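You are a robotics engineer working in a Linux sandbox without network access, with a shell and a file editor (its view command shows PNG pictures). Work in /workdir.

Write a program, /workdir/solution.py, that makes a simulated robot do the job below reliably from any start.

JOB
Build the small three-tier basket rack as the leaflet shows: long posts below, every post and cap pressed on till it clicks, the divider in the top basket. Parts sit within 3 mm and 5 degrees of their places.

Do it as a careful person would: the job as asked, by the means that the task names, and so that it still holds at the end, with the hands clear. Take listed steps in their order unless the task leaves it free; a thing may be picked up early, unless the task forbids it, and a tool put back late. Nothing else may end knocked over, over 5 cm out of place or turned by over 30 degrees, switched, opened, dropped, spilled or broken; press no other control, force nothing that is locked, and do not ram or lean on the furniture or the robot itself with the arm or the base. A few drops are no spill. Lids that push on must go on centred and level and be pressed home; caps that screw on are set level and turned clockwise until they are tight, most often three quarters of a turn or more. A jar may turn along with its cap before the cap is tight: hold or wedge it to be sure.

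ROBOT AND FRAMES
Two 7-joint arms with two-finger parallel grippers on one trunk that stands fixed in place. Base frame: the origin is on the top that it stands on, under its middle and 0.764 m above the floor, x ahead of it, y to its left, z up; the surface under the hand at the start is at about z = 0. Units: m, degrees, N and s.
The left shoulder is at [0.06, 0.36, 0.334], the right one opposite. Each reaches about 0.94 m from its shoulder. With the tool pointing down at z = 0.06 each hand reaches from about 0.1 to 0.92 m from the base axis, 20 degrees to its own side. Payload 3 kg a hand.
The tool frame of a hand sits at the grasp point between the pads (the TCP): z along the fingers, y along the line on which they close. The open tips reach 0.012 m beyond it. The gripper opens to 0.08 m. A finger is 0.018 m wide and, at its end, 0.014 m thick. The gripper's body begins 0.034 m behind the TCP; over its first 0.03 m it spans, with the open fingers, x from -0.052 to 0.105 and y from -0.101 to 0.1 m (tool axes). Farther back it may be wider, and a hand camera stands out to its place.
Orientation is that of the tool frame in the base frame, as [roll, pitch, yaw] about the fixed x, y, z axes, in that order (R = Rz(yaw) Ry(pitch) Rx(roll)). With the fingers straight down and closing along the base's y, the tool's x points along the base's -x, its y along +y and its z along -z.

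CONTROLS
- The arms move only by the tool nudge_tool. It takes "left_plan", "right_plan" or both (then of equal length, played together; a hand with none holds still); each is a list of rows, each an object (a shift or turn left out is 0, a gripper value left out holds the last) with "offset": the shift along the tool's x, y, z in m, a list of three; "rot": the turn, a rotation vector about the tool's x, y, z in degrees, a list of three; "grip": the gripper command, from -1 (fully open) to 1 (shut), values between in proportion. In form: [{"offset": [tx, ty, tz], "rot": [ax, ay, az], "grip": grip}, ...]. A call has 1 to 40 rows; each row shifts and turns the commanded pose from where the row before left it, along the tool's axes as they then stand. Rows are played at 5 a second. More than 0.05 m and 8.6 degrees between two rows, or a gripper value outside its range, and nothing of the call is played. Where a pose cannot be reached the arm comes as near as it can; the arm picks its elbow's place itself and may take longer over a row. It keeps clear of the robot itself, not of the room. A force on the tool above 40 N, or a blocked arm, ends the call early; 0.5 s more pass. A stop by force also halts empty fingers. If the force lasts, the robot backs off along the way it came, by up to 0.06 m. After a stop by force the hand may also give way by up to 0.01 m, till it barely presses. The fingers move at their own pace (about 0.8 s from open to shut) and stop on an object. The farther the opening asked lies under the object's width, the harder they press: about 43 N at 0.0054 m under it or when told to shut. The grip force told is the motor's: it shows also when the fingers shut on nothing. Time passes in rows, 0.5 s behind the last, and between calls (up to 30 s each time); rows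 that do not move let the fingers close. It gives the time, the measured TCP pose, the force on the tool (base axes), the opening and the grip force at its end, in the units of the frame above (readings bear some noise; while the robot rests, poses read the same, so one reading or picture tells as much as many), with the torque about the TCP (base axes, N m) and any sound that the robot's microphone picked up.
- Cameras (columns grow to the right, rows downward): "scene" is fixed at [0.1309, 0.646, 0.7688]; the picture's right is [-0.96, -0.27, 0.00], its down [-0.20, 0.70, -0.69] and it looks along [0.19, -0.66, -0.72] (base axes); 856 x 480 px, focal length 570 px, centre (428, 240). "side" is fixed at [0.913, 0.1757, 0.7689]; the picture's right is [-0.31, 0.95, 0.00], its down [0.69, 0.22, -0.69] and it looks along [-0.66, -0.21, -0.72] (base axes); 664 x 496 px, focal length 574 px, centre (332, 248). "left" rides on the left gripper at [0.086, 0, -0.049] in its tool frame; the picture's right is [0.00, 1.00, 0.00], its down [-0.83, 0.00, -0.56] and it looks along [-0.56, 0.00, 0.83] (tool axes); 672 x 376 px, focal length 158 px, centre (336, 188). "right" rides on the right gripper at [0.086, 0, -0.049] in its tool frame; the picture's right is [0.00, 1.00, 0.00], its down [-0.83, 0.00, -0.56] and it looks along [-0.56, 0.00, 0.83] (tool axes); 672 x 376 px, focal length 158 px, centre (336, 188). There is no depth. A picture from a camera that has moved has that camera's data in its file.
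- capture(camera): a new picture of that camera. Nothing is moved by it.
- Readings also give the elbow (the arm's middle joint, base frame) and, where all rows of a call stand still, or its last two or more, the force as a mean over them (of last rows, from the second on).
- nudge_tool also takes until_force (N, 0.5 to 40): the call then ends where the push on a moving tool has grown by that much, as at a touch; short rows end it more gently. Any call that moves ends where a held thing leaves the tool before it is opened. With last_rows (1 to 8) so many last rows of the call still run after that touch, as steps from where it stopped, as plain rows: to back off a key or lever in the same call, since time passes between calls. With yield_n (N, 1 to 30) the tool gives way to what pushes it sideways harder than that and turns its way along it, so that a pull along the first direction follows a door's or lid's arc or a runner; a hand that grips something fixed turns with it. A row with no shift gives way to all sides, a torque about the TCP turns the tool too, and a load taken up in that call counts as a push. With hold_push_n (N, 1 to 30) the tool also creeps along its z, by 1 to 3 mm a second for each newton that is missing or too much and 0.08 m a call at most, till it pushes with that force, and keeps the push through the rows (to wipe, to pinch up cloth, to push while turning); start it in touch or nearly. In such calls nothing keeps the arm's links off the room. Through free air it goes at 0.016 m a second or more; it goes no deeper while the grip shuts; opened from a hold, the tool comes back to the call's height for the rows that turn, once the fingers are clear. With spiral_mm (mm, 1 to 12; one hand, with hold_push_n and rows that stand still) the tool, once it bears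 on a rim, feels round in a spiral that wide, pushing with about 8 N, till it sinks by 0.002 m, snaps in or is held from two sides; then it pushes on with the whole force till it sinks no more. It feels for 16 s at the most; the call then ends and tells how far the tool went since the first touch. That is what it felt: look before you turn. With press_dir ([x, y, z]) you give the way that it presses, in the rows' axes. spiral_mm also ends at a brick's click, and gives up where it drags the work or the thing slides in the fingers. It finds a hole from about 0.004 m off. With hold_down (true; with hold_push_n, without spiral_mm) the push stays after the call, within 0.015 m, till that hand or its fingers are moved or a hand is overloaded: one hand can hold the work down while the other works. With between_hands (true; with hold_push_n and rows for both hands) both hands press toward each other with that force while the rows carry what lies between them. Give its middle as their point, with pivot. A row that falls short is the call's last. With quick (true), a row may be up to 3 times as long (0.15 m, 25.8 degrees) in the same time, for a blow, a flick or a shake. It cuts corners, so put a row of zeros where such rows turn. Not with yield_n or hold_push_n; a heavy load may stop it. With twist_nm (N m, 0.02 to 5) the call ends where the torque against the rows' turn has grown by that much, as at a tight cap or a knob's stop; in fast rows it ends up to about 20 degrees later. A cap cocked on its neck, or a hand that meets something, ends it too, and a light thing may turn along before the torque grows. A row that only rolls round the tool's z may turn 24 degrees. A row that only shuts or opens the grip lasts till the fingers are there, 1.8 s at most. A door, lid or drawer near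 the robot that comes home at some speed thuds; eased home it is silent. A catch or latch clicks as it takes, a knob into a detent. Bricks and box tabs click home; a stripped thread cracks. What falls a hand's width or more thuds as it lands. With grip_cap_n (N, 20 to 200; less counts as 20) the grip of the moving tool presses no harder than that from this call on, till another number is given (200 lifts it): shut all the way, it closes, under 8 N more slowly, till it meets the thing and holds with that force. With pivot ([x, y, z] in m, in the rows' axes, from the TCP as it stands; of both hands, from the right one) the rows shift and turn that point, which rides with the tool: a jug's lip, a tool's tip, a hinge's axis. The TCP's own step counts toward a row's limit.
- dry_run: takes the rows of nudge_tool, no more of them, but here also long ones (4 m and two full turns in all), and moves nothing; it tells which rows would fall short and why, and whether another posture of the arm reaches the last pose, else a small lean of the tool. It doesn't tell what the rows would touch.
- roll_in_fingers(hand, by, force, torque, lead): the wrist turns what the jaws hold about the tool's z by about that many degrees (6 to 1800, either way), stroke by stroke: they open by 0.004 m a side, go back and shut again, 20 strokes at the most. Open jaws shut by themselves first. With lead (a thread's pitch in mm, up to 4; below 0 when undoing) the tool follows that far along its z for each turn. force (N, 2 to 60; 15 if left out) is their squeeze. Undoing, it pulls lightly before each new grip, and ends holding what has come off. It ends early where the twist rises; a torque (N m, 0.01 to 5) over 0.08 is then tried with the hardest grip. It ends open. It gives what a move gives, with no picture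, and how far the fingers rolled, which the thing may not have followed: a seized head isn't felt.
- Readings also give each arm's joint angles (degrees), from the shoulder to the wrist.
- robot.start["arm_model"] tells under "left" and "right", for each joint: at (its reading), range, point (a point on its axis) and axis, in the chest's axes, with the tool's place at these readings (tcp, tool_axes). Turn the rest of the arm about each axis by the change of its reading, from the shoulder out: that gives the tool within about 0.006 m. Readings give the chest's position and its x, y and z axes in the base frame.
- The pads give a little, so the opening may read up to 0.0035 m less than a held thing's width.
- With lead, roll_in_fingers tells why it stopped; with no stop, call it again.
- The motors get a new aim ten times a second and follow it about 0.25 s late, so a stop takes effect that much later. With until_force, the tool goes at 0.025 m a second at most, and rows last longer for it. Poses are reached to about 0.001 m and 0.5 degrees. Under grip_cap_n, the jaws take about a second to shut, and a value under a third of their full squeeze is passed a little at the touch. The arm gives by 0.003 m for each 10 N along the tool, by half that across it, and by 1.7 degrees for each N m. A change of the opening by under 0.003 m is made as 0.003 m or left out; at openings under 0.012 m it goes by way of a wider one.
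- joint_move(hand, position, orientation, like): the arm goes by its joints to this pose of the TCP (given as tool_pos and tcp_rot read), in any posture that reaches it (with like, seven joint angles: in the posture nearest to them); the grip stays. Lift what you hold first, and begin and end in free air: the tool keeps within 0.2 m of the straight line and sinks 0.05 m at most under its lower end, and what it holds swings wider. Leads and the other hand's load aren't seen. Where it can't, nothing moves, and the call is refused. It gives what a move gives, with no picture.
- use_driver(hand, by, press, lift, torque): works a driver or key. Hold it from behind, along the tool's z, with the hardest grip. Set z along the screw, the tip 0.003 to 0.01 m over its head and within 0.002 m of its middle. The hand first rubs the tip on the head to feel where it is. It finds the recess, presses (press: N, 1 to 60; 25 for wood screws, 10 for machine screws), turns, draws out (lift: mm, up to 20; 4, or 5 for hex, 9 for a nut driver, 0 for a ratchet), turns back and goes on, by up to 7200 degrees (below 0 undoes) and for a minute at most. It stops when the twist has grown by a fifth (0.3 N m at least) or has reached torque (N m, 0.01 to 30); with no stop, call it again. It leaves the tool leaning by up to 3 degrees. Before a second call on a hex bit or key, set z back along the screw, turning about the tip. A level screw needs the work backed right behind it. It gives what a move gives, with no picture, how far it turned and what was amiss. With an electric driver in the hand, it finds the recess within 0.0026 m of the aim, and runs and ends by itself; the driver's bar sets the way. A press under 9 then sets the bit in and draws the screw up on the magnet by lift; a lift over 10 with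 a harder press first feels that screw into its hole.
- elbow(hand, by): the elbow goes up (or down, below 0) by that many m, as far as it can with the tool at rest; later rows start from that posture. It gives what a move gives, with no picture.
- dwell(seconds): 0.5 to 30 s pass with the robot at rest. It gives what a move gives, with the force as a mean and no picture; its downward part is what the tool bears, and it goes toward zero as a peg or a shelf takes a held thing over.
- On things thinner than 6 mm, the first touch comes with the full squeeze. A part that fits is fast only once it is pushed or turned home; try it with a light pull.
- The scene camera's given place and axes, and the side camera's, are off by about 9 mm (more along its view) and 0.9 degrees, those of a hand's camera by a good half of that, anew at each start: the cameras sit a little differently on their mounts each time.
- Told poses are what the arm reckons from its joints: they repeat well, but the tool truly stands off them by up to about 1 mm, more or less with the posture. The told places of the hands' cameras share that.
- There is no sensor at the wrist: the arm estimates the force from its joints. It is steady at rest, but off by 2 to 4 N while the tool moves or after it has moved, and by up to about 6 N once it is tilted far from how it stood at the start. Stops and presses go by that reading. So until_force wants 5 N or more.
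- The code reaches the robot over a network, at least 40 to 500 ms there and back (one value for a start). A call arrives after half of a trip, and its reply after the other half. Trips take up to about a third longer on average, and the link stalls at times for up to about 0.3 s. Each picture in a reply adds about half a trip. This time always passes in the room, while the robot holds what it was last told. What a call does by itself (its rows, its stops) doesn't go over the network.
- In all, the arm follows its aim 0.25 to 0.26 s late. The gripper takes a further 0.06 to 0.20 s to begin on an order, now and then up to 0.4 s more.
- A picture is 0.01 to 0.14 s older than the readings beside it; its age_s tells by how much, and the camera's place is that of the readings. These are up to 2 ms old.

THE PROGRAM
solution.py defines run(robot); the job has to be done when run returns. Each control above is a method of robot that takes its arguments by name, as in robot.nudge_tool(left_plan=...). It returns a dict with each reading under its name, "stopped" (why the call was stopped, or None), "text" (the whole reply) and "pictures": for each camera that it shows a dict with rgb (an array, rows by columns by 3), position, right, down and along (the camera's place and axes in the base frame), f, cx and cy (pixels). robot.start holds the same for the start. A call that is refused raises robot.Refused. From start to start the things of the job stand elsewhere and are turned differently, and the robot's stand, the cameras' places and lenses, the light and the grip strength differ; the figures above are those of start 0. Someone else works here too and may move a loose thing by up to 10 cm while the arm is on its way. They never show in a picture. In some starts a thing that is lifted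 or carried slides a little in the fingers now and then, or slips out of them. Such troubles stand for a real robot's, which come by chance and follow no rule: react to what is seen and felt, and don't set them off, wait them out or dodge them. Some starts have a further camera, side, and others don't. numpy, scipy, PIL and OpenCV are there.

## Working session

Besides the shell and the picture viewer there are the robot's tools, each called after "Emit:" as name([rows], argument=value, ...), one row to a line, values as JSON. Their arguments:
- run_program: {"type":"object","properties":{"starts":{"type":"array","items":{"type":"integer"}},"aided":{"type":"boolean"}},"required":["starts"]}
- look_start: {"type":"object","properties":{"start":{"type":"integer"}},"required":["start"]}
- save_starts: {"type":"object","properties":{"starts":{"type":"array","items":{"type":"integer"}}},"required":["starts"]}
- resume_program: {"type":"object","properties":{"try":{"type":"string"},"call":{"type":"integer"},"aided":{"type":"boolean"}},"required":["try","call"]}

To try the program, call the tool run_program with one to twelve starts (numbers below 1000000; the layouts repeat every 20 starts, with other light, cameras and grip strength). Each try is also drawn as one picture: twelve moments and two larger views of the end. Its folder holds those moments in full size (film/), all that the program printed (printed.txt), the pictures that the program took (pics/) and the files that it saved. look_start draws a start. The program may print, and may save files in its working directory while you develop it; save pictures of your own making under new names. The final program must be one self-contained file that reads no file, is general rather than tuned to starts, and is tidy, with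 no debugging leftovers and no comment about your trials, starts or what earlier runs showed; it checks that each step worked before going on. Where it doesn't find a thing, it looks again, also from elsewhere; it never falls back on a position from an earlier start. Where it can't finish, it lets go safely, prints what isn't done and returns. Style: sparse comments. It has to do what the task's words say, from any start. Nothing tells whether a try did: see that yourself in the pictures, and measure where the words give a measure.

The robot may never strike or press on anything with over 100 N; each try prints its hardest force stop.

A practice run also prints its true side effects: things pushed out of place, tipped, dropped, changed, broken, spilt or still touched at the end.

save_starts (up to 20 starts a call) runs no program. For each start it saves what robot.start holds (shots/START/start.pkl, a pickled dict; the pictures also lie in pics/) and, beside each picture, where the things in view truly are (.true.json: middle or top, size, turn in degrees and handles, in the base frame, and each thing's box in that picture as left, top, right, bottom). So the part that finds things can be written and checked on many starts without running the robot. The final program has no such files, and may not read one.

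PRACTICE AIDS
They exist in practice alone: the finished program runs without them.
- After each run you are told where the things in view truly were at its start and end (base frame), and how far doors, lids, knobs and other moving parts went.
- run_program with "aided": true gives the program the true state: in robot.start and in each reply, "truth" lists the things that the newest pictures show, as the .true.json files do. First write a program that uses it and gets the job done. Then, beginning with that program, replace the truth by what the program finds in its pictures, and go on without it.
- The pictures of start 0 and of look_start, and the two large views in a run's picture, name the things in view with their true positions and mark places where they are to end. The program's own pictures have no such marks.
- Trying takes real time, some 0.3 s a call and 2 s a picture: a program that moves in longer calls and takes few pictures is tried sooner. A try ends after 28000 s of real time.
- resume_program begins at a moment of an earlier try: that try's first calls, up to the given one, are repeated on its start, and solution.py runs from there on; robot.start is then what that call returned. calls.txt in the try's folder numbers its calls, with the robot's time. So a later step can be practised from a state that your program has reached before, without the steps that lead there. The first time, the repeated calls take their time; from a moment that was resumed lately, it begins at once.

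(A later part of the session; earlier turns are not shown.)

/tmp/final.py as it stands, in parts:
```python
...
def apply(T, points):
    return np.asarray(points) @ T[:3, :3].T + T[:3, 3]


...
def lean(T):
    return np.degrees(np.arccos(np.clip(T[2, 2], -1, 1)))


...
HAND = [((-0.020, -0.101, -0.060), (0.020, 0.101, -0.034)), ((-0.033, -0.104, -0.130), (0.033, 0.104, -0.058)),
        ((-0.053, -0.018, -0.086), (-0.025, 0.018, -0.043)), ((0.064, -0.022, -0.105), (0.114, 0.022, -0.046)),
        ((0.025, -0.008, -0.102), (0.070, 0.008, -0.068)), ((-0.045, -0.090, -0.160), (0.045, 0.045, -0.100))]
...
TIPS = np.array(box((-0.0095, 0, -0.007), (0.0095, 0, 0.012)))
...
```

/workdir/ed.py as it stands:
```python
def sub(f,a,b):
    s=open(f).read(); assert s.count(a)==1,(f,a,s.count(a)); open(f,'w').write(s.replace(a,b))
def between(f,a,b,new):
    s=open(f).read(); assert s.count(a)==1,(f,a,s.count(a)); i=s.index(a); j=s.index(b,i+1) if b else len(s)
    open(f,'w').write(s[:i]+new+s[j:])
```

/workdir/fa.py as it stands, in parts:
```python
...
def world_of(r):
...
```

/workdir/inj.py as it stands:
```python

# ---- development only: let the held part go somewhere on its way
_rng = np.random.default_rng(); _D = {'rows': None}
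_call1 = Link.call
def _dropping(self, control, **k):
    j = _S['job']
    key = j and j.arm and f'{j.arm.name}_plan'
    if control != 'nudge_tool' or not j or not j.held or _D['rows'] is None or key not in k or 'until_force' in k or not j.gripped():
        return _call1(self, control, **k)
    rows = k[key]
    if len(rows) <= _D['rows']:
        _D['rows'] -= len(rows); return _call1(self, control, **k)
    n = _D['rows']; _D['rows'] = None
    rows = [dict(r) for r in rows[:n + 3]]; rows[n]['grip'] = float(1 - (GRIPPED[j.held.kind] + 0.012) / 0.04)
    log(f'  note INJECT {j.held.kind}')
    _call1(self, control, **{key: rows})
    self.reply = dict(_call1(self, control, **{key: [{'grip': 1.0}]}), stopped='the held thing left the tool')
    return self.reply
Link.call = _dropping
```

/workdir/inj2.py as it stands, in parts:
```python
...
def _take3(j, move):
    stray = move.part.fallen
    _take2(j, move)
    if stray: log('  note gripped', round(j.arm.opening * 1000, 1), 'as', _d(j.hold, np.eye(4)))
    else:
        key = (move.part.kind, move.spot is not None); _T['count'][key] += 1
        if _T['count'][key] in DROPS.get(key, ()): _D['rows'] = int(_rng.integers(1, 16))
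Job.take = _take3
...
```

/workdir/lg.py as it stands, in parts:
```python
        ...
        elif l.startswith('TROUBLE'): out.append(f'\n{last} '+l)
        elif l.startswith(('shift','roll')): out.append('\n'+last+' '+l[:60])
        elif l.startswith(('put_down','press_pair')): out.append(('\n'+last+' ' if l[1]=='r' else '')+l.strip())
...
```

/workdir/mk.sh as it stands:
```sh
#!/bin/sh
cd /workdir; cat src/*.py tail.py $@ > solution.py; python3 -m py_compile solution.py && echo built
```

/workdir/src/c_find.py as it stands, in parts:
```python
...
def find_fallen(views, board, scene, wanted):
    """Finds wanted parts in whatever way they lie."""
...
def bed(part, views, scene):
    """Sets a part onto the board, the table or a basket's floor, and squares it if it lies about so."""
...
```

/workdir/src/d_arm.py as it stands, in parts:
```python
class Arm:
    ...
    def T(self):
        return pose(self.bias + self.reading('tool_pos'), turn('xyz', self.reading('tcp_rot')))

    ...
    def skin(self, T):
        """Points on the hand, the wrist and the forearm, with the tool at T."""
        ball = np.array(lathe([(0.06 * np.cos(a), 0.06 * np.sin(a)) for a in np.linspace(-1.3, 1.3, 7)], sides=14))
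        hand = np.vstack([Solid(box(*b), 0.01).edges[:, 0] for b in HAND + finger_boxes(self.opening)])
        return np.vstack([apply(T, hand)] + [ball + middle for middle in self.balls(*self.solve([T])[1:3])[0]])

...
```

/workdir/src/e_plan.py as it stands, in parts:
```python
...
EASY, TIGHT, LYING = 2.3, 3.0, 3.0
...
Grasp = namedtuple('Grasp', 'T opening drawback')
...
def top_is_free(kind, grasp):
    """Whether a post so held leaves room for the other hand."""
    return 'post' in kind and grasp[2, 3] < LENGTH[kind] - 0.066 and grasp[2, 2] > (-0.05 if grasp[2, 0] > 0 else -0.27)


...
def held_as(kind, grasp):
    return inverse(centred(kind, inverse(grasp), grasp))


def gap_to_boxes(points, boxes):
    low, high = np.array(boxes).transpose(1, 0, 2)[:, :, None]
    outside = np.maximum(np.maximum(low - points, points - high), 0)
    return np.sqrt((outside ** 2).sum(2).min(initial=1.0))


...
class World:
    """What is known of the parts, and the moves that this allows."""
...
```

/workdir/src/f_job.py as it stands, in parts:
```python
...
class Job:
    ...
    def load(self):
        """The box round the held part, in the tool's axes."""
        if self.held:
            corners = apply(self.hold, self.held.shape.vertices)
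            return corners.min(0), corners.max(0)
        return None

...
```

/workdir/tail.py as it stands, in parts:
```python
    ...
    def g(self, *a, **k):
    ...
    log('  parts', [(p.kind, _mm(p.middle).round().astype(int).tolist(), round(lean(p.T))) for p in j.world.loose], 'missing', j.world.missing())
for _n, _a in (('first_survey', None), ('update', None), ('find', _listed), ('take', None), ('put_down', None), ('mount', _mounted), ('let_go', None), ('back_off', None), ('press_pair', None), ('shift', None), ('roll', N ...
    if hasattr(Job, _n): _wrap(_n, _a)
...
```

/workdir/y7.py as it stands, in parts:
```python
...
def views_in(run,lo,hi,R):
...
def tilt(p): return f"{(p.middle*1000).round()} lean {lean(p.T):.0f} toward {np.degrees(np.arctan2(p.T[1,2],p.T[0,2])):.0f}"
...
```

```bash
cd /workdir && python3 - <<'E'
from ed import *
f='src/e_plan.py'
between(f,"        rights = square and (tilt < 45 or top_is_free","            found.append(Grasp(T, np.ceil",'''        stands, passes = square and tilt < 45, square and top_is_free(part.kind, held)
        sets = square and held[2, 2] < 0.3 and apply(held, TIPS)[:, 2].min() > 0.0012
        if (light or sets or stands or passes) and gap_to_boxes(skin, HAND) > 0.002:
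            half = abs(skin[abs(skin[:, 0]) < 0.011, 1]).max()
            drawback = abs(T[2, 1]) + (tips - 0.0015) * 100 + abs(roll) / 30
            if stands:
                drawback += tilt / 50
            elif passes:
                drawback += 0.7 + 0.7 * (held[2, 0] > 0 and held[2, 2] < 0.15)
            else:
                drawback += LYING + tilt / 50 + 0.6 * held[2, 2] + 5 * held[2, 3] + 0.4 * (held[2, 0] < 0) + (not sets)
''')
E
cat > a5.py <<'E'
from y7 import *
run='023_start70'; R=load(run); r=[r for r in R if r['n']==191][-1]; w=world_of(r); V=views_in(run,177,191,R)
w.loose=[p for p in w.loose if lean(p.T)<170]
f=find_fallen(V,w.board,w.parts,['long post']); p=f[0]; print(tilt(p)); bed(p,V,w.parts); print(tilt(p))
run='023_start65'; R=load(run); V=views_in(run,428,437,R+[dict(R[-1],n=999)]) if 0 else None
E
python3 a5.py 0; ls runs/023_start65/pics | tail -8
```

```text
[300.  87.  69.] lean 1 toward 9
[300.  87.  69.] lean 0 toward 32
467_right.json
467_right.png
471_right.json
471_right.png
485_right.json
485_right.png
491_right.json
491_right.png
```

View /workdir/runs/023_start65/film.png

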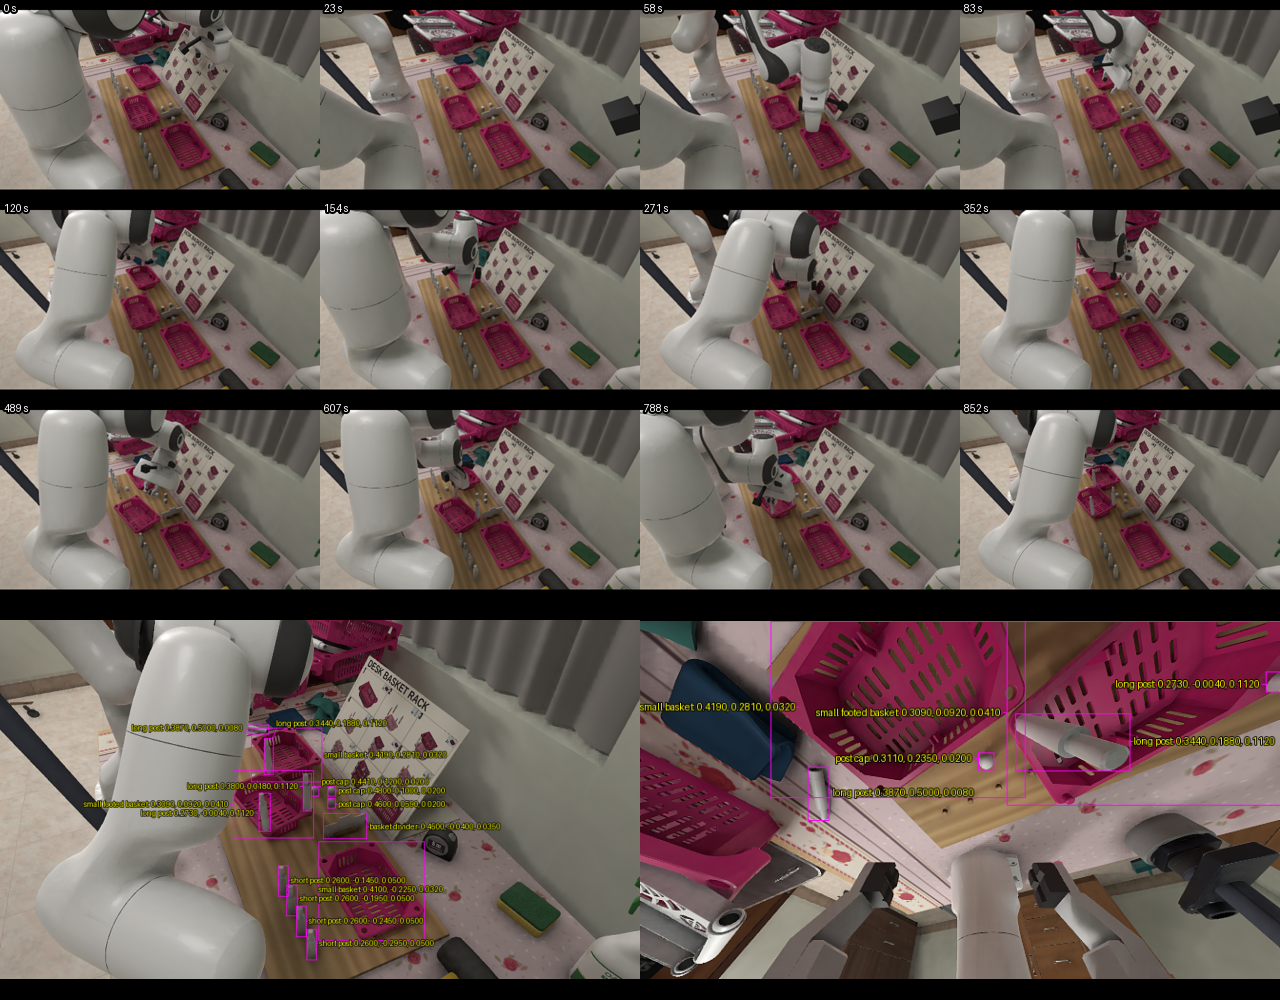

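```bash
cd /workdir && sed -i "s/_D\['rows'\] = int(_rng.integers(1, 16))/_D['rows'] = int(_rng.integers(*ROWS))/" inj2.py && sed -i "s/('shift', None), ('roll', None)/('shift', None), ('hand_over', None), ('roll', None)/" tail.py && sed -i "s/l.startswith(('shift','roll'))/l.startswith(('shift','roll','hand_over'))/" lg.py && cat > cfg.py <<'E'
DROPS = {('long post', False): (1, 2, 3, 4)}
ROWS = (9, 22)
World.clearing_move = lambda w: None
_fg = fallen_grasps
def fallen_grasps(part, light):
    return [g if top_is_free(part.kind, held_as(part.kind, g.T)) or g.drawback > LYING else g._replace(drawback=g.drawback + 3) for g in _fg(part, light)]
FORCE = lambda j: None
STOP = lambda j: len(j.world.to_do) < 6
_S['limit'] = 480
E
./mk.sh inj.py inj2.py cfg.py && python3 chk.py | grep -v 'unused local'
```

```text
built
undefined experiment in run
undefined STATE in run
unused globals ['Shape', '_log', '_views', 'force_shift']
unused methods []
unknown attrs ['_replace', 'cost', 'grasp']
```

Emit:
run_program(starts=[60,61,62,63,64,65,66,67,68,69], aided=true)

```text
start 60: the program ran to its end; ended at 481 s after 312 calls; force stops 0; side effects: rack long0 is still touched; picture: runs/024_start60/film.png
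truly, at the start (base frame, m): small footed basket middle [0.31, 0.02, 0.041], turned -90.0 degrees; small basket middle [0.41, 0.265, 0.032], turned -90.0 degrees; small basket middle [0.41, -0.225, 0.032], turned -90.0 degrees; basket divider middle [0.45, -0.04, 0.035], turned -90.0 degrees; long post middle [0.26, 0.185, 0.06], turned -90.0 degrees; long post middle [0.26, 0.235, 0.06], turned -90.0 degrees; long post middle [0.26, 0.285, 0.06], turned -90.0 degrees; long post middle [0.26, 0.335, 0.06], turned -90.0 degrees; short post middle [0.26, -0.145, 0.05], turned -90.0 degrees; short post middle [0.26, -0.195, 0.05], turned -90.0 degrees; short post middle [0.26, -0.245, 0.05], turned -90.0 degrees; short post middle [0.26, -0.295, 0.05], turned -90.0 degrees; post cap middle [0.43, -0.087, 0.02], turned 64.0 degrees; post cap middle [0.505, 0.167, 0.02], turned 63.0 degrees; post cap middle [0.479, 0.107, 0.02], turned -170.0 degrees; post cap middle [0.306, 0.217, 0.02], turned -78.0 degrees
truly, at the end (base frame, m): small footed basket middle [0.331, 0.024, 0.041], turned -99.0 degrees; small basket middle [0.41, 0.265, 0.032], turned -90.0 degrees; small basket middle [0.41, -0.225, 0.032], turned -90.0 degrees; basket divider middle [0.45, -0.04, 0.035], turned -90.0 degrees; long post middle [0.395, 0.1, 0.222], turned -88.0 degrees; long post middle [0.26, 0.235, 0.06], turned -90.0 degrees; long post middle [0.26, 0.285, 0.06], turned -90.0 degrees; long post middle [0.26, 0.335, 0.06], turned -90.0 degrees; short post middle [0.26, -0.145, 0.05], turned -90.0 degrees; short post middle [0.26, -0.195, 0.05], turned -90.0 degrees; short post middle [0.26, -0.245, 0.05], turned -90.0 degrees; short post middle [0.26, -0.295, 0.05], turned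 -90.0 degrees; post cap middle [0.43, -0.087, 0.02], turned 64.0 degrees; post cap middle [0.505, 0.167, 0.02], turned 63.0 degrees; post cap middle [0.479, 0.107, 0.02], turned -170.0 degrees; post cap middle [0.306, 0.217, 0.02], turned -78.0 degrees
Looking again: right arm: the held thing left the tool.
Looking again: the left hand met something.
Looking again: left arm: the held thing left the tool.
Looking again: the rack is no longer where it was.
Looking again: the left hand met something.
  if not self.play(self.between(self.aim, goal) + [goal], **options):
           ~~~~~~~~~^^^^^^^^^^^^^^^^^^^^^^^^^^^^^^^^^^^^^^^^^^^^^^^^^^
  File "solution.py", line 850, in play
    reply = self.link.call('nudge_tool', **{f'{self.name}_plan': rows}, **options)
  File "solution.py", line 2181, in _dropping
    return _call1(self, control, **k)
  File "solution.py", line 2084, in call
    if r['time'] > _S.get('limit', 2000): raise RuntimeError('development time limit')
                                          ^^^^^^^^^^^^^^^^^^^^^^^^^^^^^^^^^^^^^^^^^^^^
RuntimeError: development time limit

cpu 35 calls 312

start 61: the program ran to its end; ended at 481 s after 325 calls; force stops 0; side effects: none; picture: runs/024_start61/film.png
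truly, at the start (base frame, m): small footed basket middle [0.307, -0.055, 0.041], turned -90.0 degrees; small basket middle [0.408, 0.19, 0.032], turned -90.0 degrees; small basket middle [0.399, -0.316, 0.032], turned -125.0 degrees; basket divider middle [0.446, -0.116, 0.035], turned -90.0 degrees; long post middle [0.258, 0.111, 0.06], turned -90.0 degrees; long post middle [0.258, 0.161, 0.06], turned -90.0 degrees; long post middle [0.258, 0.211, 0.06], turned -90.0 degrees; long post middle [0.259, 0.261, 0.06], turned -90.0 degrees; short post middle [0.256, -0.219, 0.05], turned -90.0 degrees; short post middle [0.255, -0.269, 0.05], turned -90.0 degrees; short post middle [0.255, -0.319, 0.05], turned -90.0 degrees; short post middle [0.255, -0.369, 0.05], turned -90.0 degrees; post cap middle [0.422, 0.045, 0.02], turned -90.0 degrees; post cap middle [0.467, 0.056, 0.02], turned 171.0 degrees; post cap middle [0.482, -0.066, 0.02], turned -48.0 degrees; post cap middle [0.511, 0.078, 0.02], turned -65.0 degrees
truly, at the end (base frame, m): small footed basket middle [0.31, -0.05, 0.041], turned -89.0 degrees; small basket middle [0.408, 0.19, 0.032], turned -90.0 degrees; small basket middle [0.399, -0.316, 0.032], turned -125.0 degrees; basket divider middle [0.446, -0.116, 0.035], turned -90.0 degrees; long post middle [0.364, 0.038, 0.112], turned -17.0 degrees; long post middle [0.254, 0.036, 0.112], turned -101.0 degrees; long post middle [0.46, -0.401, 0.06], turned 142.0 degrees; long post middle [0.366, -0.136, 0.112], turned -81.0 degrees; short post middle [0.256, -0.219, 0.05], turned -90.0 degrees; short post middle [0.255, -0.269, 0.05], turned -90.0 degrees; short post middle [0.255, -0.319, 0.05], turned -90.0 degrees; short post middle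 [0.255, -0.369, 0.05], turned -90.0 degrees; post cap middle [0.422, 0.045, 0.02], turned -90.0 degrees; post cap middle [0.467, 0.056, 0.02], turned 171.0 degrees; post cap middle [0.482, -0.066, 0.02], turned -48.0 degrees; post cap middle [0.511, 0.078, 0.02], turned -65.0 degrees
Looking again: right arm: the held thing left the tool.
Looking again: right arm: the held thing left the tool.
Looking again: the rack is no longer where it was.
Looking again: right arm: the held thing left the tool.
Looking again: the right hand met something.
  if not self.play(self.between(self.aim, goal) + [goal], **options):
           ~~~~~~~~~^^^^^^^^^^^^^^^^^^^^^^^^^^^^^^^^^^^^^^^^^^^^^^^^^^
  File "solution.py", line 850, in play
    reply = self.link.call('nudge_tool', **{f'{self.name}_plan': rows}, **options)
  File "solution.py", line 2181, in _dropping
    return _call1(self, control, **k)
  File "solution.py", line 2084, in call
    if r['time'] > _S.get('limit', 2000): raise RuntimeError('development time limit')
                                          ^^^^^^^^^^^^^^^^^^^^^^^^^^^^^^^^^^^^^^^^^^^^
RuntimeError: development time limit

cpu 38 calls 325

start 62: the program ran to its end; ended at 481 s after 330 calls; force stops 0; side effects: rack long2 is still touched; picture: runs/024_start62/film.png
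truly, at the start (base frame, m): small footed basket middle [0.302, 0.02, 0.041], turned -92.0 degrees; small basket middle [0.408, 0.262, 0.032], turned -92.0 degrees; small basket middle [0.436, -0.24, 0.032], turned 11.0 degrees; basket divider middle [0.44, -0.044, 0.035], turned -92.0 degrees; long post middle [0.256, 0.186, 0.06], turned -92.0 degrees; long post middle [0.258, 0.236, 0.06], turned -92.0 degrees; long post middle [0.259, 0.286, 0.06], turned -92.0 degrees; long post middle [0.26, 0.336, 0.06], turned -92.0 degrees; short post middle [0.247, -0.144, 0.05], turned -92.0 degrees; short post middle [0.246, -0.194, 0.05], turned -92.0 degrees; short post middle [0.244, -0.244, 0.05], turned -92.0 degrees; short post middle [0.243, -0.294, 0.05], turned -92.0 degrees; post cap middle [0.296, 0.181, 0.02], turned -32.0 degrees; post cap middle [0.41, -0.095, 0.02], turned 139.0 degrees; post cap middle [0.414, 0.038, 0.02], turned -11.0 degrees; post cap middle [0.471, -0.103, 0.02], turned -71.0 degrees
truly, at the end (base frame, m): small footed basket middle [0.302, 0.017, 0.041], turned -93.0 degrees; small basket middle [0.408, 0.262, 0.032], turned -92.0 degrees; small basket middle [0.436, -0.24, 0.032], turned 11.0 degrees; basket divider middle [0.44, -0.044, 0.035], turned -92.0 degrees; long post middle [0.289, 0.303, 0.06], turned -67.0 degrees; long post middle [0.353, -0.073, 0.112], turned -126.0 degrees; long post middle [0.259, 0.286, 0.09], turned -91.0 degrees; long post middle [0.36, 0.101, 0.112], turned -92.0 degrees; short post middle [0.247, -0.144, 0.05], turned -92.0 degrees; short post middle [0.246, -0.194, 0.05], turned -92.0 degrees; short post middle [0.244, -0.244, 0.05], turned -92.0 degrees; short post middle [0.243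, -0.294, 0.05], turned -92.0 degrees; post cap middle [0.296, 0.181, 0.02], turned -32.0 degrees; post cap middle [0.41, -0.095, 0.02], turned 139.0 degrees; post cap middle [0.414, 0.038, 0.02], turned -11.0 degrees; post cap middle [0.471, -0.103, 0.02], turned -71.0 degrees
Looking again: the right hand met something.
Looking again: the long post has swung in the fingers.
Looking again: the right hand met something.
Looking again: the long post has swung in the fingers.
Looking again: the right hand met something.
s in np.arange(1, n + 1) / n], **options)
           ~~~~~~~~~^^^^^^^^^^^^^^^^^^^^^^^^^^^^^^^^^^^^^^^^^^^^^^^^^^^^^^^^^^^^^^^^^^^^^^^^^^^^^^
  File "solution.py", line 850, in play
    reply = self.link.call('nudge_tool', **{f'{self.name}_plan': rows}, **options)
  File "solution.py", line 2181, in _dropping
    return _call1(self, control, **k)
  File "solution.py", line 2084, in call
    if r['time'] > _S.get('limit', 2000): raise RuntimeError('development time limit')
                                          ^^^^^^^^^^^^^^^^^^^^^^^^^^^^^^^^^^^^^^^^^^^^
RuntimeError: development time limit

cpu 33 calls 328

start 63: the program ran to its end; ended at 481 s after 265 calls; force stops 0; side effects: none; picture: runs/024_start63/film.png
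truly, at the start (base frame, m): small footed basket middle [0.31, 0.02, 0.041], turned -90.0 degrees; small basket middle [0.41, 0.265, 0.032], turned -90.0 degrees; small basket middle [0.41, -0.225, 0.032], turned -90.0 degrees; basket divider middle [0.45, -0.04, 0.035], turned -90.0 degrees; long post middle [0.26, 0.185, 0.06], turned -90.0 degrees; long post middle [0.26, 0.235, 0.06], turned -90.0 degrees; long post middle [0.26, 0.285, 0.06], turned -90.0 degrees; long post middle [0.26, 0.335, 0.06], turned -90.0 degrees; short post middle [0.26, -0.145, 0.05], turned -90.0 degrees; short post middle [0.26, -0.195, 0.05], turned -90.0 degrees; short post middle [0.26, -0.245, 0.05], turned -90.0 degrees; short post middle [0.26, -0.295, 0.05], turned -90.0 degrees; post cap middle [0.507, 0.124, 0.02], turned 12.0 degrees; post cap middle [0.423, -0.068, 0.02], turned 142.0 degrees; post cap middle [0.467, 0.091, 0.02], turned -14.0 degrees; post cap middle [0.468, 0.008, 0.02], turned -126.0 degrees
truly, at the end (base frame, m): small footed basket middle [0.323, 0.027, 0.041], turned -89.0 degrees; small basket middle [0.42, 0.274, 0.032], turned -89.0 degrees; small basket middle [0.432, -0.199, 0.032], turned -89.0 degrees; basket divider middle [0.464, -0.03, 0.035], turned -89.0 degrees; long post middle [0.221, 0.18, 0.017], turned -180.0 degrees; long post middle [0.296, 0.295, 0.017], turned 134.0 degrees; long post middle [0.277, 0.295, 0.061], turned -89.0 degrees; long post middle [0.268, 0.341, 0.06], turned -89.0 degrees; short post middle [0.322, -0.121, 0.017], turned -68.0 degrees; short post middle [0.322, -0.171, 0.017], turned -68.0 degrees; short post middle [0.323, -0.221, 0.017], turned -68.0 degrees; short post middle [0.325, -0.271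, 0.017], turned -69.0 degrees; post cap middle [0.518, 0.134, 0.02], turned 14.0 degrees; post cap middle [0.465, -0.053, 0.02], turned 65.0 degrees; post cap middle [0.479, 0.1, 0.02], turned -13.0 degrees; post cap middle [0.481, 0.017, 0.02], turned -125.0 degrees
Looking again: right arm: the held thing left the tool.
Looking again: the rack is no longer where it was.
Looking again: the hand met something on its way down.
Looking again: the right arm falls short.
  if not self.play(self.between(self.aim, goal) + [goal], **options):
           ~~~~~~~~~^^^^^^^^^^^^^^^^^^^^^^^^^^^^^^^^^^^^^^^^^^^^^^^^^^
  File "solution.py", line 850, in play
    reply = self.link.call('nudge_tool', **{f'{self.name}_plan': rows}, **options)
  File "solution.py", line 2181, in _dropping
    return _call1(self, control, **k)
  File "solution.py", line 2084, in call
    if r['time'] > _S.get('limit', 2000): raise RuntimeError('development time limit')
                                          ^^^^^^^^^^^^^^^^^^^^^^^^^^^^^^^^^^^^^^^^^^^^
RuntimeError: development time limit

cpu 75 calls 265

start 64: the program ran to its end; ended at 487 s after 265 calls; force stops 1, the hardest at 41 N; side effects: none; picture: runs/024_start64/film.png
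truly, at the start (base frame, m): small footed basket middle [0.31, 0.02, 0.041], turned -90.0 degrees; small basket middle [0.436, 0.28, 0.032], turned -95.0 degrees; small basket middle [0.41, -0.225, 0.032], turned -90.0 degrees; basket divider middle [0.45, -0.04, 0.035], turned -90.0 degrees; long post middle [0.26, 0.185, 0.06], turned -90.0 degrees; long post middle [0.26, 0.235, 0.06], turned -90.0 degrees; long post middle [0.26, 0.285, 0.06], turned -90.0 degrees; long post middle [0.26, 0.335, 0.06], turned -90.0 degrees; short post middle [0.26, -0.145, 0.05], turned -90.0 degrees; short post middle [0.26, -0.195, 0.05], turned -90.0 degrees; short post middle [0.26, -0.245, 0.05], turned -90.0 degrees; short post middle [0.26, -0.295, 0.05], turned -90.0 degrees; post cap middle [0.405, 0.005, 0.02], turned -78.0 degrees; post cap middle [0.51, 0.0, 0.02], turned -150.0 degrees; post cap middle [0.497, 0.141, 0.02], turned -22.0 degrees; post cap middle [0.43, 0.041, 0.02], turned 108.0 degrees
truly, at the end (base frame, m): small footed basket middle [0.319, 0.014, 0.041], turned -84.0 degrees; small basket middle [0.436, 0.28, 0.032], turned -95.0 degrees; small basket middle [0.412, -0.222, 0.032], turned -92.0 degrees; basket divider middle [0.45, -0.04, 0.035], turned -90.0 degrees; long post middle [0.383, -0.067, 0.112], turned 94.0 degrees; long post middle [0.274, 0.238, 0.017], turned -4.0 degrees; long post middle [0.26, 0.285, 0.06], turned -90.0 degrees; long post middle [0.26, 0.335, 0.06], turned -90.0 degrees; short post middle [0.26, -0.145, 0.05], turned -90.0 degrees; short post middle [0.26, -0.195, 0.05], turned -90.0 degrees; short post middle [0.26, -0.245, 0.05], turned -90.0 degrees; short post middle [0.26, -0.295, 0.05], turned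 -90.0 degrees; post cap middle [0.405, 0.005, 0.02], turned -78.0 degrees; post cap middle [0.51, 0.0, 0.02], turned -150.0 degrees; post cap middle [0.497, 0.141, 0.02], turned -22.0 degrees; post cap middle [0.43, 0.041, 0.02], turned 108.0 degrees
Looking again: right arm: the held thing left the tool.
Looking again: right arm: the held thing left the tool.
Looking again: the rack is no longer where it was.
Looking again: the long post does not rest where it was left.
  if not self.play(self.between(self.aim, goal) + [goal], **options):
           ~~~~~~~~~^^^^^^^^^^^^^^^^^^^^^^^^^^^^^^^^^^^^^^^^^^^^^^^^^^
  File "solution.py", line 850, in play
    reply = self.link.call('nudge_tool', **{f'{self.name}_plan': rows}, **options)
  File "solution.py", line 2181, in _dropping
    return _call1(self, control, **k)
  File "solution.py", line 2084, in call
    if r['time'] > _S.get('limit', 2000): raise RuntimeError('development time limit')
                                          ^^^^^^^^^^^^^^^^^^^^^^^^^^^^^^^^^^^^^^^^^^^^
RuntimeError: development time limit

cpu 41 calls 265

start 65: the program ran to its end; ended at 481 s after 274 calls; force stops 0; side effects: none; picture: runs/024_start65/film.png
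truly, at the start (base frame, m): small footed basket middle [0.31, 0.02, 0.041], turned -90.0 degrees; small basket middle [0.419, 0.281, 0.032], turned 95.0 degrees; small basket middle [0.41, -0.225, 0.032], turned -90.0 degrees; basket divider middle [0.45, -0.04, 0.035], turned -90.0 degrees; long post middle [0.26, 0.185, 0.06], turned -90.0 degrees; long post middle [0.26, 0.235, 0.06], turned -90.0 degrees; long post middle [0.26, 0.285, 0.06], turned -90.0 degrees; long post middle [0.26, 0.335, 0.06], turned -90.0 degrees; short post middle [0.26, -0.145, 0.05], turned -90.0 degrees; short post middle [0.26, -0.195, 0.05], turned -90.0 degrees; short post middle [0.26, -0.245, 0.05], turned -90.0 degrees; short post middle [0.26, -0.295, 0.05], turned -90.0 degrees; post cap middle [0.311, 0.235, 0.02], turned 39.0 degrees; post cap middle [0.441, -0.067, 0.02], turned 63.0 degrees; post cap middle [0.471, 0.021, 0.02], turned 8.0 degrees; post cap middle [0.425, 0.016, 0.02], turned 135.0 degrees
truly, at the end (base frame, m): small footed basket middle [0.334, 0.006, 0.041], turned -81.0 degrees; small basket middle [0.419, 0.281, 0.032], turned 95.0 degrees; small basket middle [0.41, -0.225, 0.032], turned -90.0 degrees; basket divider middle [0.464, -0.04, 0.035], turned -90.0 degrees; long post middle [0.303, 0.281, 0.06], turned -43.0 degrees; long post middle [0.315, 0.317, 0.06], turned 25.0 degrees; long post middle [0.26, 0.285, 0.06], turned -90.0 degrees; long post middle [0.26, 0.335, 0.06], turned -90.0 degrees; short post middle [0.26, -0.145, 0.05], turned -90.0 degrees; short post middle [0.26, -0.195, 0.05], turned -90.0 degrees; short post middle [0.26, -0.245, 0.05], turned -90.0 degrees; short post middle [0.26, -0.295, 0.05], turned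 -90.0 degrees; post cap middle [0.311, 0.235, 0.02], turned 39.0 degrees; post cap middle [0.441, -0.067, 0.02], turned 63.0 degrees; post cap middle [0.471, 0.021, 0.02], turned 8.0 degrees; post cap middle [0.425, 0.016, 0.02], turned 135.0 degrees
Looking again: right arm: the held thing left the tool.
Looking again: the rack is no longer where it was.
Looking again: right arm: the held thing left the tool.
Looking again: the rack is no longer where it was.
  if not self.play(self.between(self.aim, goal) + [goal], **options):
           ~~~~~~~~~^^^^^^^^^^^^^^^^^^^^^^^^^^^^^^^^^^^^^^^^^^^^^^^^^^
  File "solution.py", line 850, in play
    reply = self.link.call('nudge_tool', **{f'{self.name}_plan': rows}, **options)
  File "solution.py", line 2181, in _dropping
    return _call1(self, control, **k)
  File "solution.py", line 2084, in call
    if r['time'] > _S.get('limit', 2000): raise RuntimeError('development time limit')
                                          ^^^^^^^^^^^^^^^^^^^^^^^^^^^^^^^^^^^^^^^^^^^^
RuntimeError: development time limit

cpu 32 calls 274

start 66: the program ran to its end; ended at 488 s after 304 calls; force stops 0; side effects: none; picture: runs/024_start66/film.png
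truly, at the start (base frame, m): small footed basket middle [0.31, 0.02, 0.041], turned -90.0 degrees; small basket middle [0.41, 0.265, 0.032], turned -90.0 degrees; small basket middle [0.41, -0.225, 0.032], turned -90.0 degrees; basket divider middle [0.45, -0.04, 0.035], turned -90.0 degrees; long post middle [0.26, 0.185, 0.06], turned -90.0 degrees; long post middle [0.26, 0.235, 0.06], turned -90.0 degrees; long post middle [0.26, 0.285, 0.06], turned -90.0 degrees; long post middle [0.26, 0.335, 0.06], turned -90.0 degrees; short post middle [0.26, -0.145, 0.05], turned -90.0 degrees; short post middle [0.26, -0.195, 0.05], turned -90.0 degrees; short post middle [0.26, -0.245, 0.05], turned -90.0 degrees; short post middle [0.26, -0.295, 0.05], turned -90.0 degrees; post cap middle [0.407, 0.025, 0.02], turned 58.0 degrees; post cap middle [0.476, -0.073, 0.02], turned -106.0 degrees; post cap middle [0.513, 0.177, 0.02], turned -164.0 degrees; post cap middle [0.494, 0.03, 0.02], turned 109.0 degrees
truly, at the end (base frame, m): small footed basket middle [0.331, 0.034, 0.041], turned -104.0 degrees; small basket middle [0.41, 0.265, 0.032], turned -90.0 degrees; small basket middle [0.396, -0.198, 0.032], turned -90.0 degrees; basket divider middle [0.45, -0.04, 0.035], turned -90.0 degrees; long post middle [0.431, -0.22, 0.021], turned -4.0 degrees; long post middle [0.26, 0.235, 0.06], turned -90.0 degrees; long post middle [0.26, 0.285, 0.06], turned -90.0 degrees; long post middle [0.26, 0.335, 0.06], turned -90.0 degrees; short post middle [0.26, -0.145, 0.05], turned -90.0 degrees; short post middle [0.26, -0.195, 0.05], turned -90.0 degrees; short post middle [0.26, -0.245, 0.05], turned -90.0 degrees; short post middle [0.26, -0.295, 0.05],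 turned -90.0 degrees; post cap middle [0.41, 0.025, 0.02], turned 57.0 degrees; post cap middle [0.476, -0.073, 0.02], turned -106.0 degrees; post cap middle [0.513, 0.177, 0.02], turned -164.0 degrees; post cap middle [0.494, 0.03, 0.02], turned 109.0 degrees
Looking again: right arm: the held thing left the tool.
Looking again: left arm: the held thing left the tool.
Looking again: left arm: the held thing left the tool.
Looking again: the rack is no longer where it was.
Looking again: left arm: the held thing left the tool.
  if not self.play(self.between(self.aim, goal) + [goal], **options):
           ~~~~~~~~~^^^^^^^^^^^^^^^^^^^^^^^^^^^^^^^^^^^^^^^^^^^^^^^^^^
  File "solution.py", line 850, in play
    reply = self.link.call('nudge_tool', **{f'{self.name}_plan': rows}, **options)
  File "solution.py", line 2181, in _dropping
    return _call1(self, control, **k)
  File "solution.py", line 2084, in call
    if r['time'] > _S.get('limit', 2000): raise RuntimeError('development time limit')
                                          ^^^^^^^^^^^^^^^^^^^^^^^^^^^^^^^^^^^^^^^^^^^^
RuntimeError: development time limit

cpu 49 calls 304

start 67: the program ran to its end; ended at 480 s after 274 calls; force stops 0; side effects: none; picture: runs/024_start67/film.png
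truly, at the start (base frame, m): small footed basket middle [0.306, -0.061, 0.041], turned -90.0 degrees; small basket middle [0.404, 0.184, 0.032], turned -90.0 degrees; small basket middle [0.408, -0.305, 0.032], turned -90.0 degrees; basket divider middle [0.446, -0.12, 0.035], turned -90.0 degrees; long post middle [0.254, 0.103, 0.06], turned -90.0 degrees; long post middle [0.254, 0.153, 0.06], turned -90.0 degrees; long post middle [0.253, 0.203, 0.06], turned -90.0 degrees; long post middle [0.253, 0.253, 0.06], turned -90.0 degrees; short post middle [0.257, -0.227, 0.05], turned -90.0 degrees; short post middle [0.258, -0.277, 0.05], turned -90.0 degrees; short post middle [0.258, -0.327, 0.05], turned -90.0 degrees; short post middle [0.258, -0.377, 0.05], turned -90.0 degrees; post cap middle [0.433, 0.023, 0.02], turned 144.0 degrees; post cap middle [0.296, -0.232, 0.02], turned 119.0 degrees; post cap middle [0.401, -0.078, 0.02], turned 133.0 degrees; post cap middle [0.45, -0.147, 0.02], turned -135.0 degrees
truly, at the end (base frame, m): small footed basket middle [0.282, -0.1, 0.041], turned -89.0 degrees; small basket middle [0.404, 0.185, 0.032], turned -89.0 degrees; small basket middle [0.408, -0.305, 0.032], turned -90.0 degrees; basket divider middle [0.446, -0.12, 0.035], turned -90.0 degrees; long post middle [0.336, -0.012, 0.112], turned 46.0 degrees; long post middle [0.207, 0.047, 0.017], turned 167.0 degrees; long post middle [0.253, 0.203, 0.06], turned -90.0 degrees; long post middle [0.253, 0.253, 0.06], turned -90.0 degrees; short post middle [0.257, -0.227, 0.05], turned -90.0 degrees; short post middle [0.258, -0.277, 0.05], turned -90.0 degrees; short post middle [0.258, -0.327, 0.05], turned -90.0 degrees; short post middle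 [0.258, -0.377, 0.05], turned -90.0 degrees; post cap middle [0.433, 0.023, 0.02], turned 144.0 degrees; post cap middle [0.296, -0.232, 0.02], turned 119.0 degrees; post cap middle [0.401, -0.078, 0.02], turned 133.0 degrees; post cap middle [0.45, -0.147, 0.02], turned -135.0 degrees
Looking again: right arm: the held thing left the tool.
Looking again: right arm: the held thing left the tool.
File "solution.py", line 850, in play
    reply = self.link.call('nudge_tool', **{f'{self.name}_plan': rows}, **options)
  File "solution.py", line 2189, in _dropping
    self.reply = dict(_call1(self, control, **{key: [{'grip': 1.0}]}), stopped='the held thing left the tool')
                      ~~~~~~^^^^^^^^^^^^^^^^^^^^^^^^^^^^^^^^^^^^^^^^^
  File "solution.py", line 2084, in call
    if r['time'] > _S.get('limit', 2000): raise RuntimeError('development time limit')
                                          ^^^^^^^^^^^^^^^^^^^^^^^^^^^^^^^^^^^^^^^^^^^^
RuntimeError: development time limit

cpu 61 calls 274

start 68: the program ran to its end; ended at 482 s after 246 calls; force stops 0; side effects: none; picture: runs/024_start68/film.png
truly, at the start (base frame, m): small footed basket middle [0.31, 0.02, 0.041], turned -90.0 degrees; small basket middle [0.41, 0.265, 0.032], turned -90.0 degrees; small basket middle [0.41, -0.225, 0.032], turned -90.0 degrees; basket divider middle [0.45, -0.04, 0.035], turned -90.0 degrees; long post middle [0.26, 0.185, 0.06], turned -90.0 degrees; long post middle [0.26, 0.235, 0.06], turned -90.0 degrees; long post middle [0.26, 0.285, 0.06], turned -90.0 degrees; long post middle [0.26, 0.335, 0.06], turned -90.0 degrees; short post middle [0.26, -0.145, 0.05], turned -90.0 degrees; short post middle [0.26, -0.195, 0.05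], turned -90.0 degrees; short post middle [0.26, -0.245, 0.05], turned -90.0 degrees; short post middle [0.26, -0.295, 0.05], turned -90.0 degrees; post cap middle [0.421, 0.01, 0.02], turned -173.0 degrees; post cap middle [0.413, -0.086, 0.02], turned 104.0 degrees; post cap middle [0.472, 0.047, 0.02], turned 26.0 degrees; post cap middle [0.489, -0.092, 0.02], turned 108.0 degrees
truly, at the end (base frame, m): small footed basket middle [0.31, 0.019, 0.041], turned -91.0 degrees; small basket middle [0.41, 0.265, 0.032], turned -90.0 degrees; small basket middle [0.41, -0.225, 0.032], turned -90.0 degrees; basket divider middle [0.45, -0.04, 0.035], turned -90.0 degrees; long post middle [0.29, 0.301, 0.06], turned -44.0 degrees; long post middle [0.319, 0.067, 0.069], turned -116.0 degrees; long post middle [0.296, 0.224, 0.06], turned -34.0 degrees; long post middle [0.26, 0.335, 0.06], turned -90.0 degrees; short post middle [0.26, -0.145, 0.05], turned -90.0 degrees; short post middle [0.26, -0.195, 0.05], turned -90.0 degrees; short post middle [0.26, -0.245, 0.05], turned -90.0 degrees; short post middle [0.26, -0.295, 0.05], turned -90.0 degrees; post cap middle [0.421, 0.01, 0.02], turned -173.0 degrees; post cap middle [0.413, -0.086, 0.02], turned 104.0 degrees; post cap middle [0.472, 0.047, 0.02], turned 26.0 degrees; post cap middle [0.489, -0.092, 0.02], turned 108.0 degrees
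Looking again: the right hand met something.
Looking again: the right hand met something.
Looking again: right arm: the held thing left the tool.
Looking again: right arm: the held thing left the tool.
  if not self.play(self.between(self.aim, goal) + [goal], **options):
           ~~~~~~~~~^^^^^^^^^^^^^^^^^^^^^^^^^^^^^^^^^^^^^^^^^^^^^^^^^^
  File "solution.py", line 850, in play
    reply = self.link.call('nudge_tool', **{f'{self.name}_plan': rows}, **options)
  File "solution.py", line 2181, in _dropping
    return _call1(self, control, **k)
  File "solution.py", line 2084, in call
    if r['time'] > _S.get('limit', 2000): raise RuntimeError('development time limit')
                                          ^^^^^^^^^^^^^^^^^^^^^^^^^^^^^^^^^^^^^^^^^^^^
RuntimeError: development time limit

cpu 26 calls 246

start 69: the program ran to its end; ended at 481 s after 288 calls; force stops 0; side effects: rack long1 is still touched; picture: runs/024_start69/film.png
truly, at the start (base frame, m): small footed basket middle [0.31, 0.02, 0.041], turned -90.0 degrees; small basket middle [0.41, 0.265, 0.032], turned -90.0 degrees; small basket middle [0.422, -0.245, 0.032], turned 12.0 degrees; basket divider middle [0.45, -0.04, 0.035], turned -90.0 degrees; long post middle [0.26, 0.185, 0.06], turned -90.0 degrees; long post middle [0.26, 0.235, 0.06], turned -90.0 degrees; long post middle [0.26, 0.285, 0.06], turned -90.0 degrees; long post middle [0.26, 0.335, 0.06], turned -90.0 degrees; short post middle [0.26, -0.145, 0.05], turned -90.0 degrees; short post middle [0.26, -0.195, 0.05], turned -90.0 degrees; short post middle [0.26, -0.245, 0.05], turned -90.0 degrees; short post middle [0.26, -0.295, 0.05], turned -90.0 degrees; post cap middle [0.439, -0.079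, 0.02], turned -120.0 degrees; post cap middle [0.333, -0.106, 0.02], turned 122.0 degrees; post cap middle [0.449, 0.103, 0.02], turned 158.0 degrees; post cap middle [0.3, 0.179, 0.02], turned 54.0 degrees
truly, at the end (base frame, m): small footed basket middle [0.325, 0.003, 0.041], turned -84.0 degrees; small basket middle [0.41, 0.265, 0.032], turned -90.0 degrees; small basket middle [0.422, -0.245, 0.032], turned 12.0 degrees; basket divider middle [0.454, -0.04, 0.035], turned -90.0 degrees; long post middle [0.302, 0.3, 0.06], turned -32.0 degrees; long post middle [0.39, -0.079, 0.187], turned -143.0 degrees; long post middle [0.26, 0.285, 0.06], turned -90.0 degrees; long post middle [0.26, 0.335, 0.06], turned -90.0 degrees; short post middle [0.26, -0.145, 0.05], turned -90.0 degrees; short post middle [0.26, -0.195, 0.05], turned -90.0 degrees; short post middle [0.26, -0.245, 0.05], turned -90.0 degrees; short post middle [0.26, -0.295, 0.05], turned -90.0 degrees; post cap middle [0.439, -0.079, 0.02], turned -120.0 degrees; post cap middle [0.333, -0.106, 0.02], turned 122.0 degrees; post cap middle [0.449, 0.103, 0.02], turned 158.0 degrees; post cap middle [0.3, 0.179, 0.02], turned 54.0 degrees
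Looking again: right arm: the held thing left the tool.
Looking again: the long post has swung in the fingers.
Looking again: right arm: the held thing left the tool.
Looking again: the right hand met something.
Looking again: the right hand met something.
  if not self.play(self.between(self.aim, goal) + [goal], **options):
           ~~~~~~~~~^^^^^^^^^^^^^^^^^^^^^^^^^^^^^^^^^^^^^^^^^^^^^^^^^^
  File "solution.py", line 850, in play
    reply = self.link.call('nudge_tool', **{f'{self.name}_plan': rows}, **options)
  File "solution.py", line 2181, in _dropping
    return _call1(self, control, **k)
  File "solution.py", line 2084, in call
    if r['time'] > _S.get('limit', 2000): raise RuntimeError('development time limit')
                                          ^^^^^^^^^^^^^^^^^^^^^^^^^^^^^^^^^^^^^^^^^^^^
RuntimeError: development time limit

cpu 31 calls 288
```

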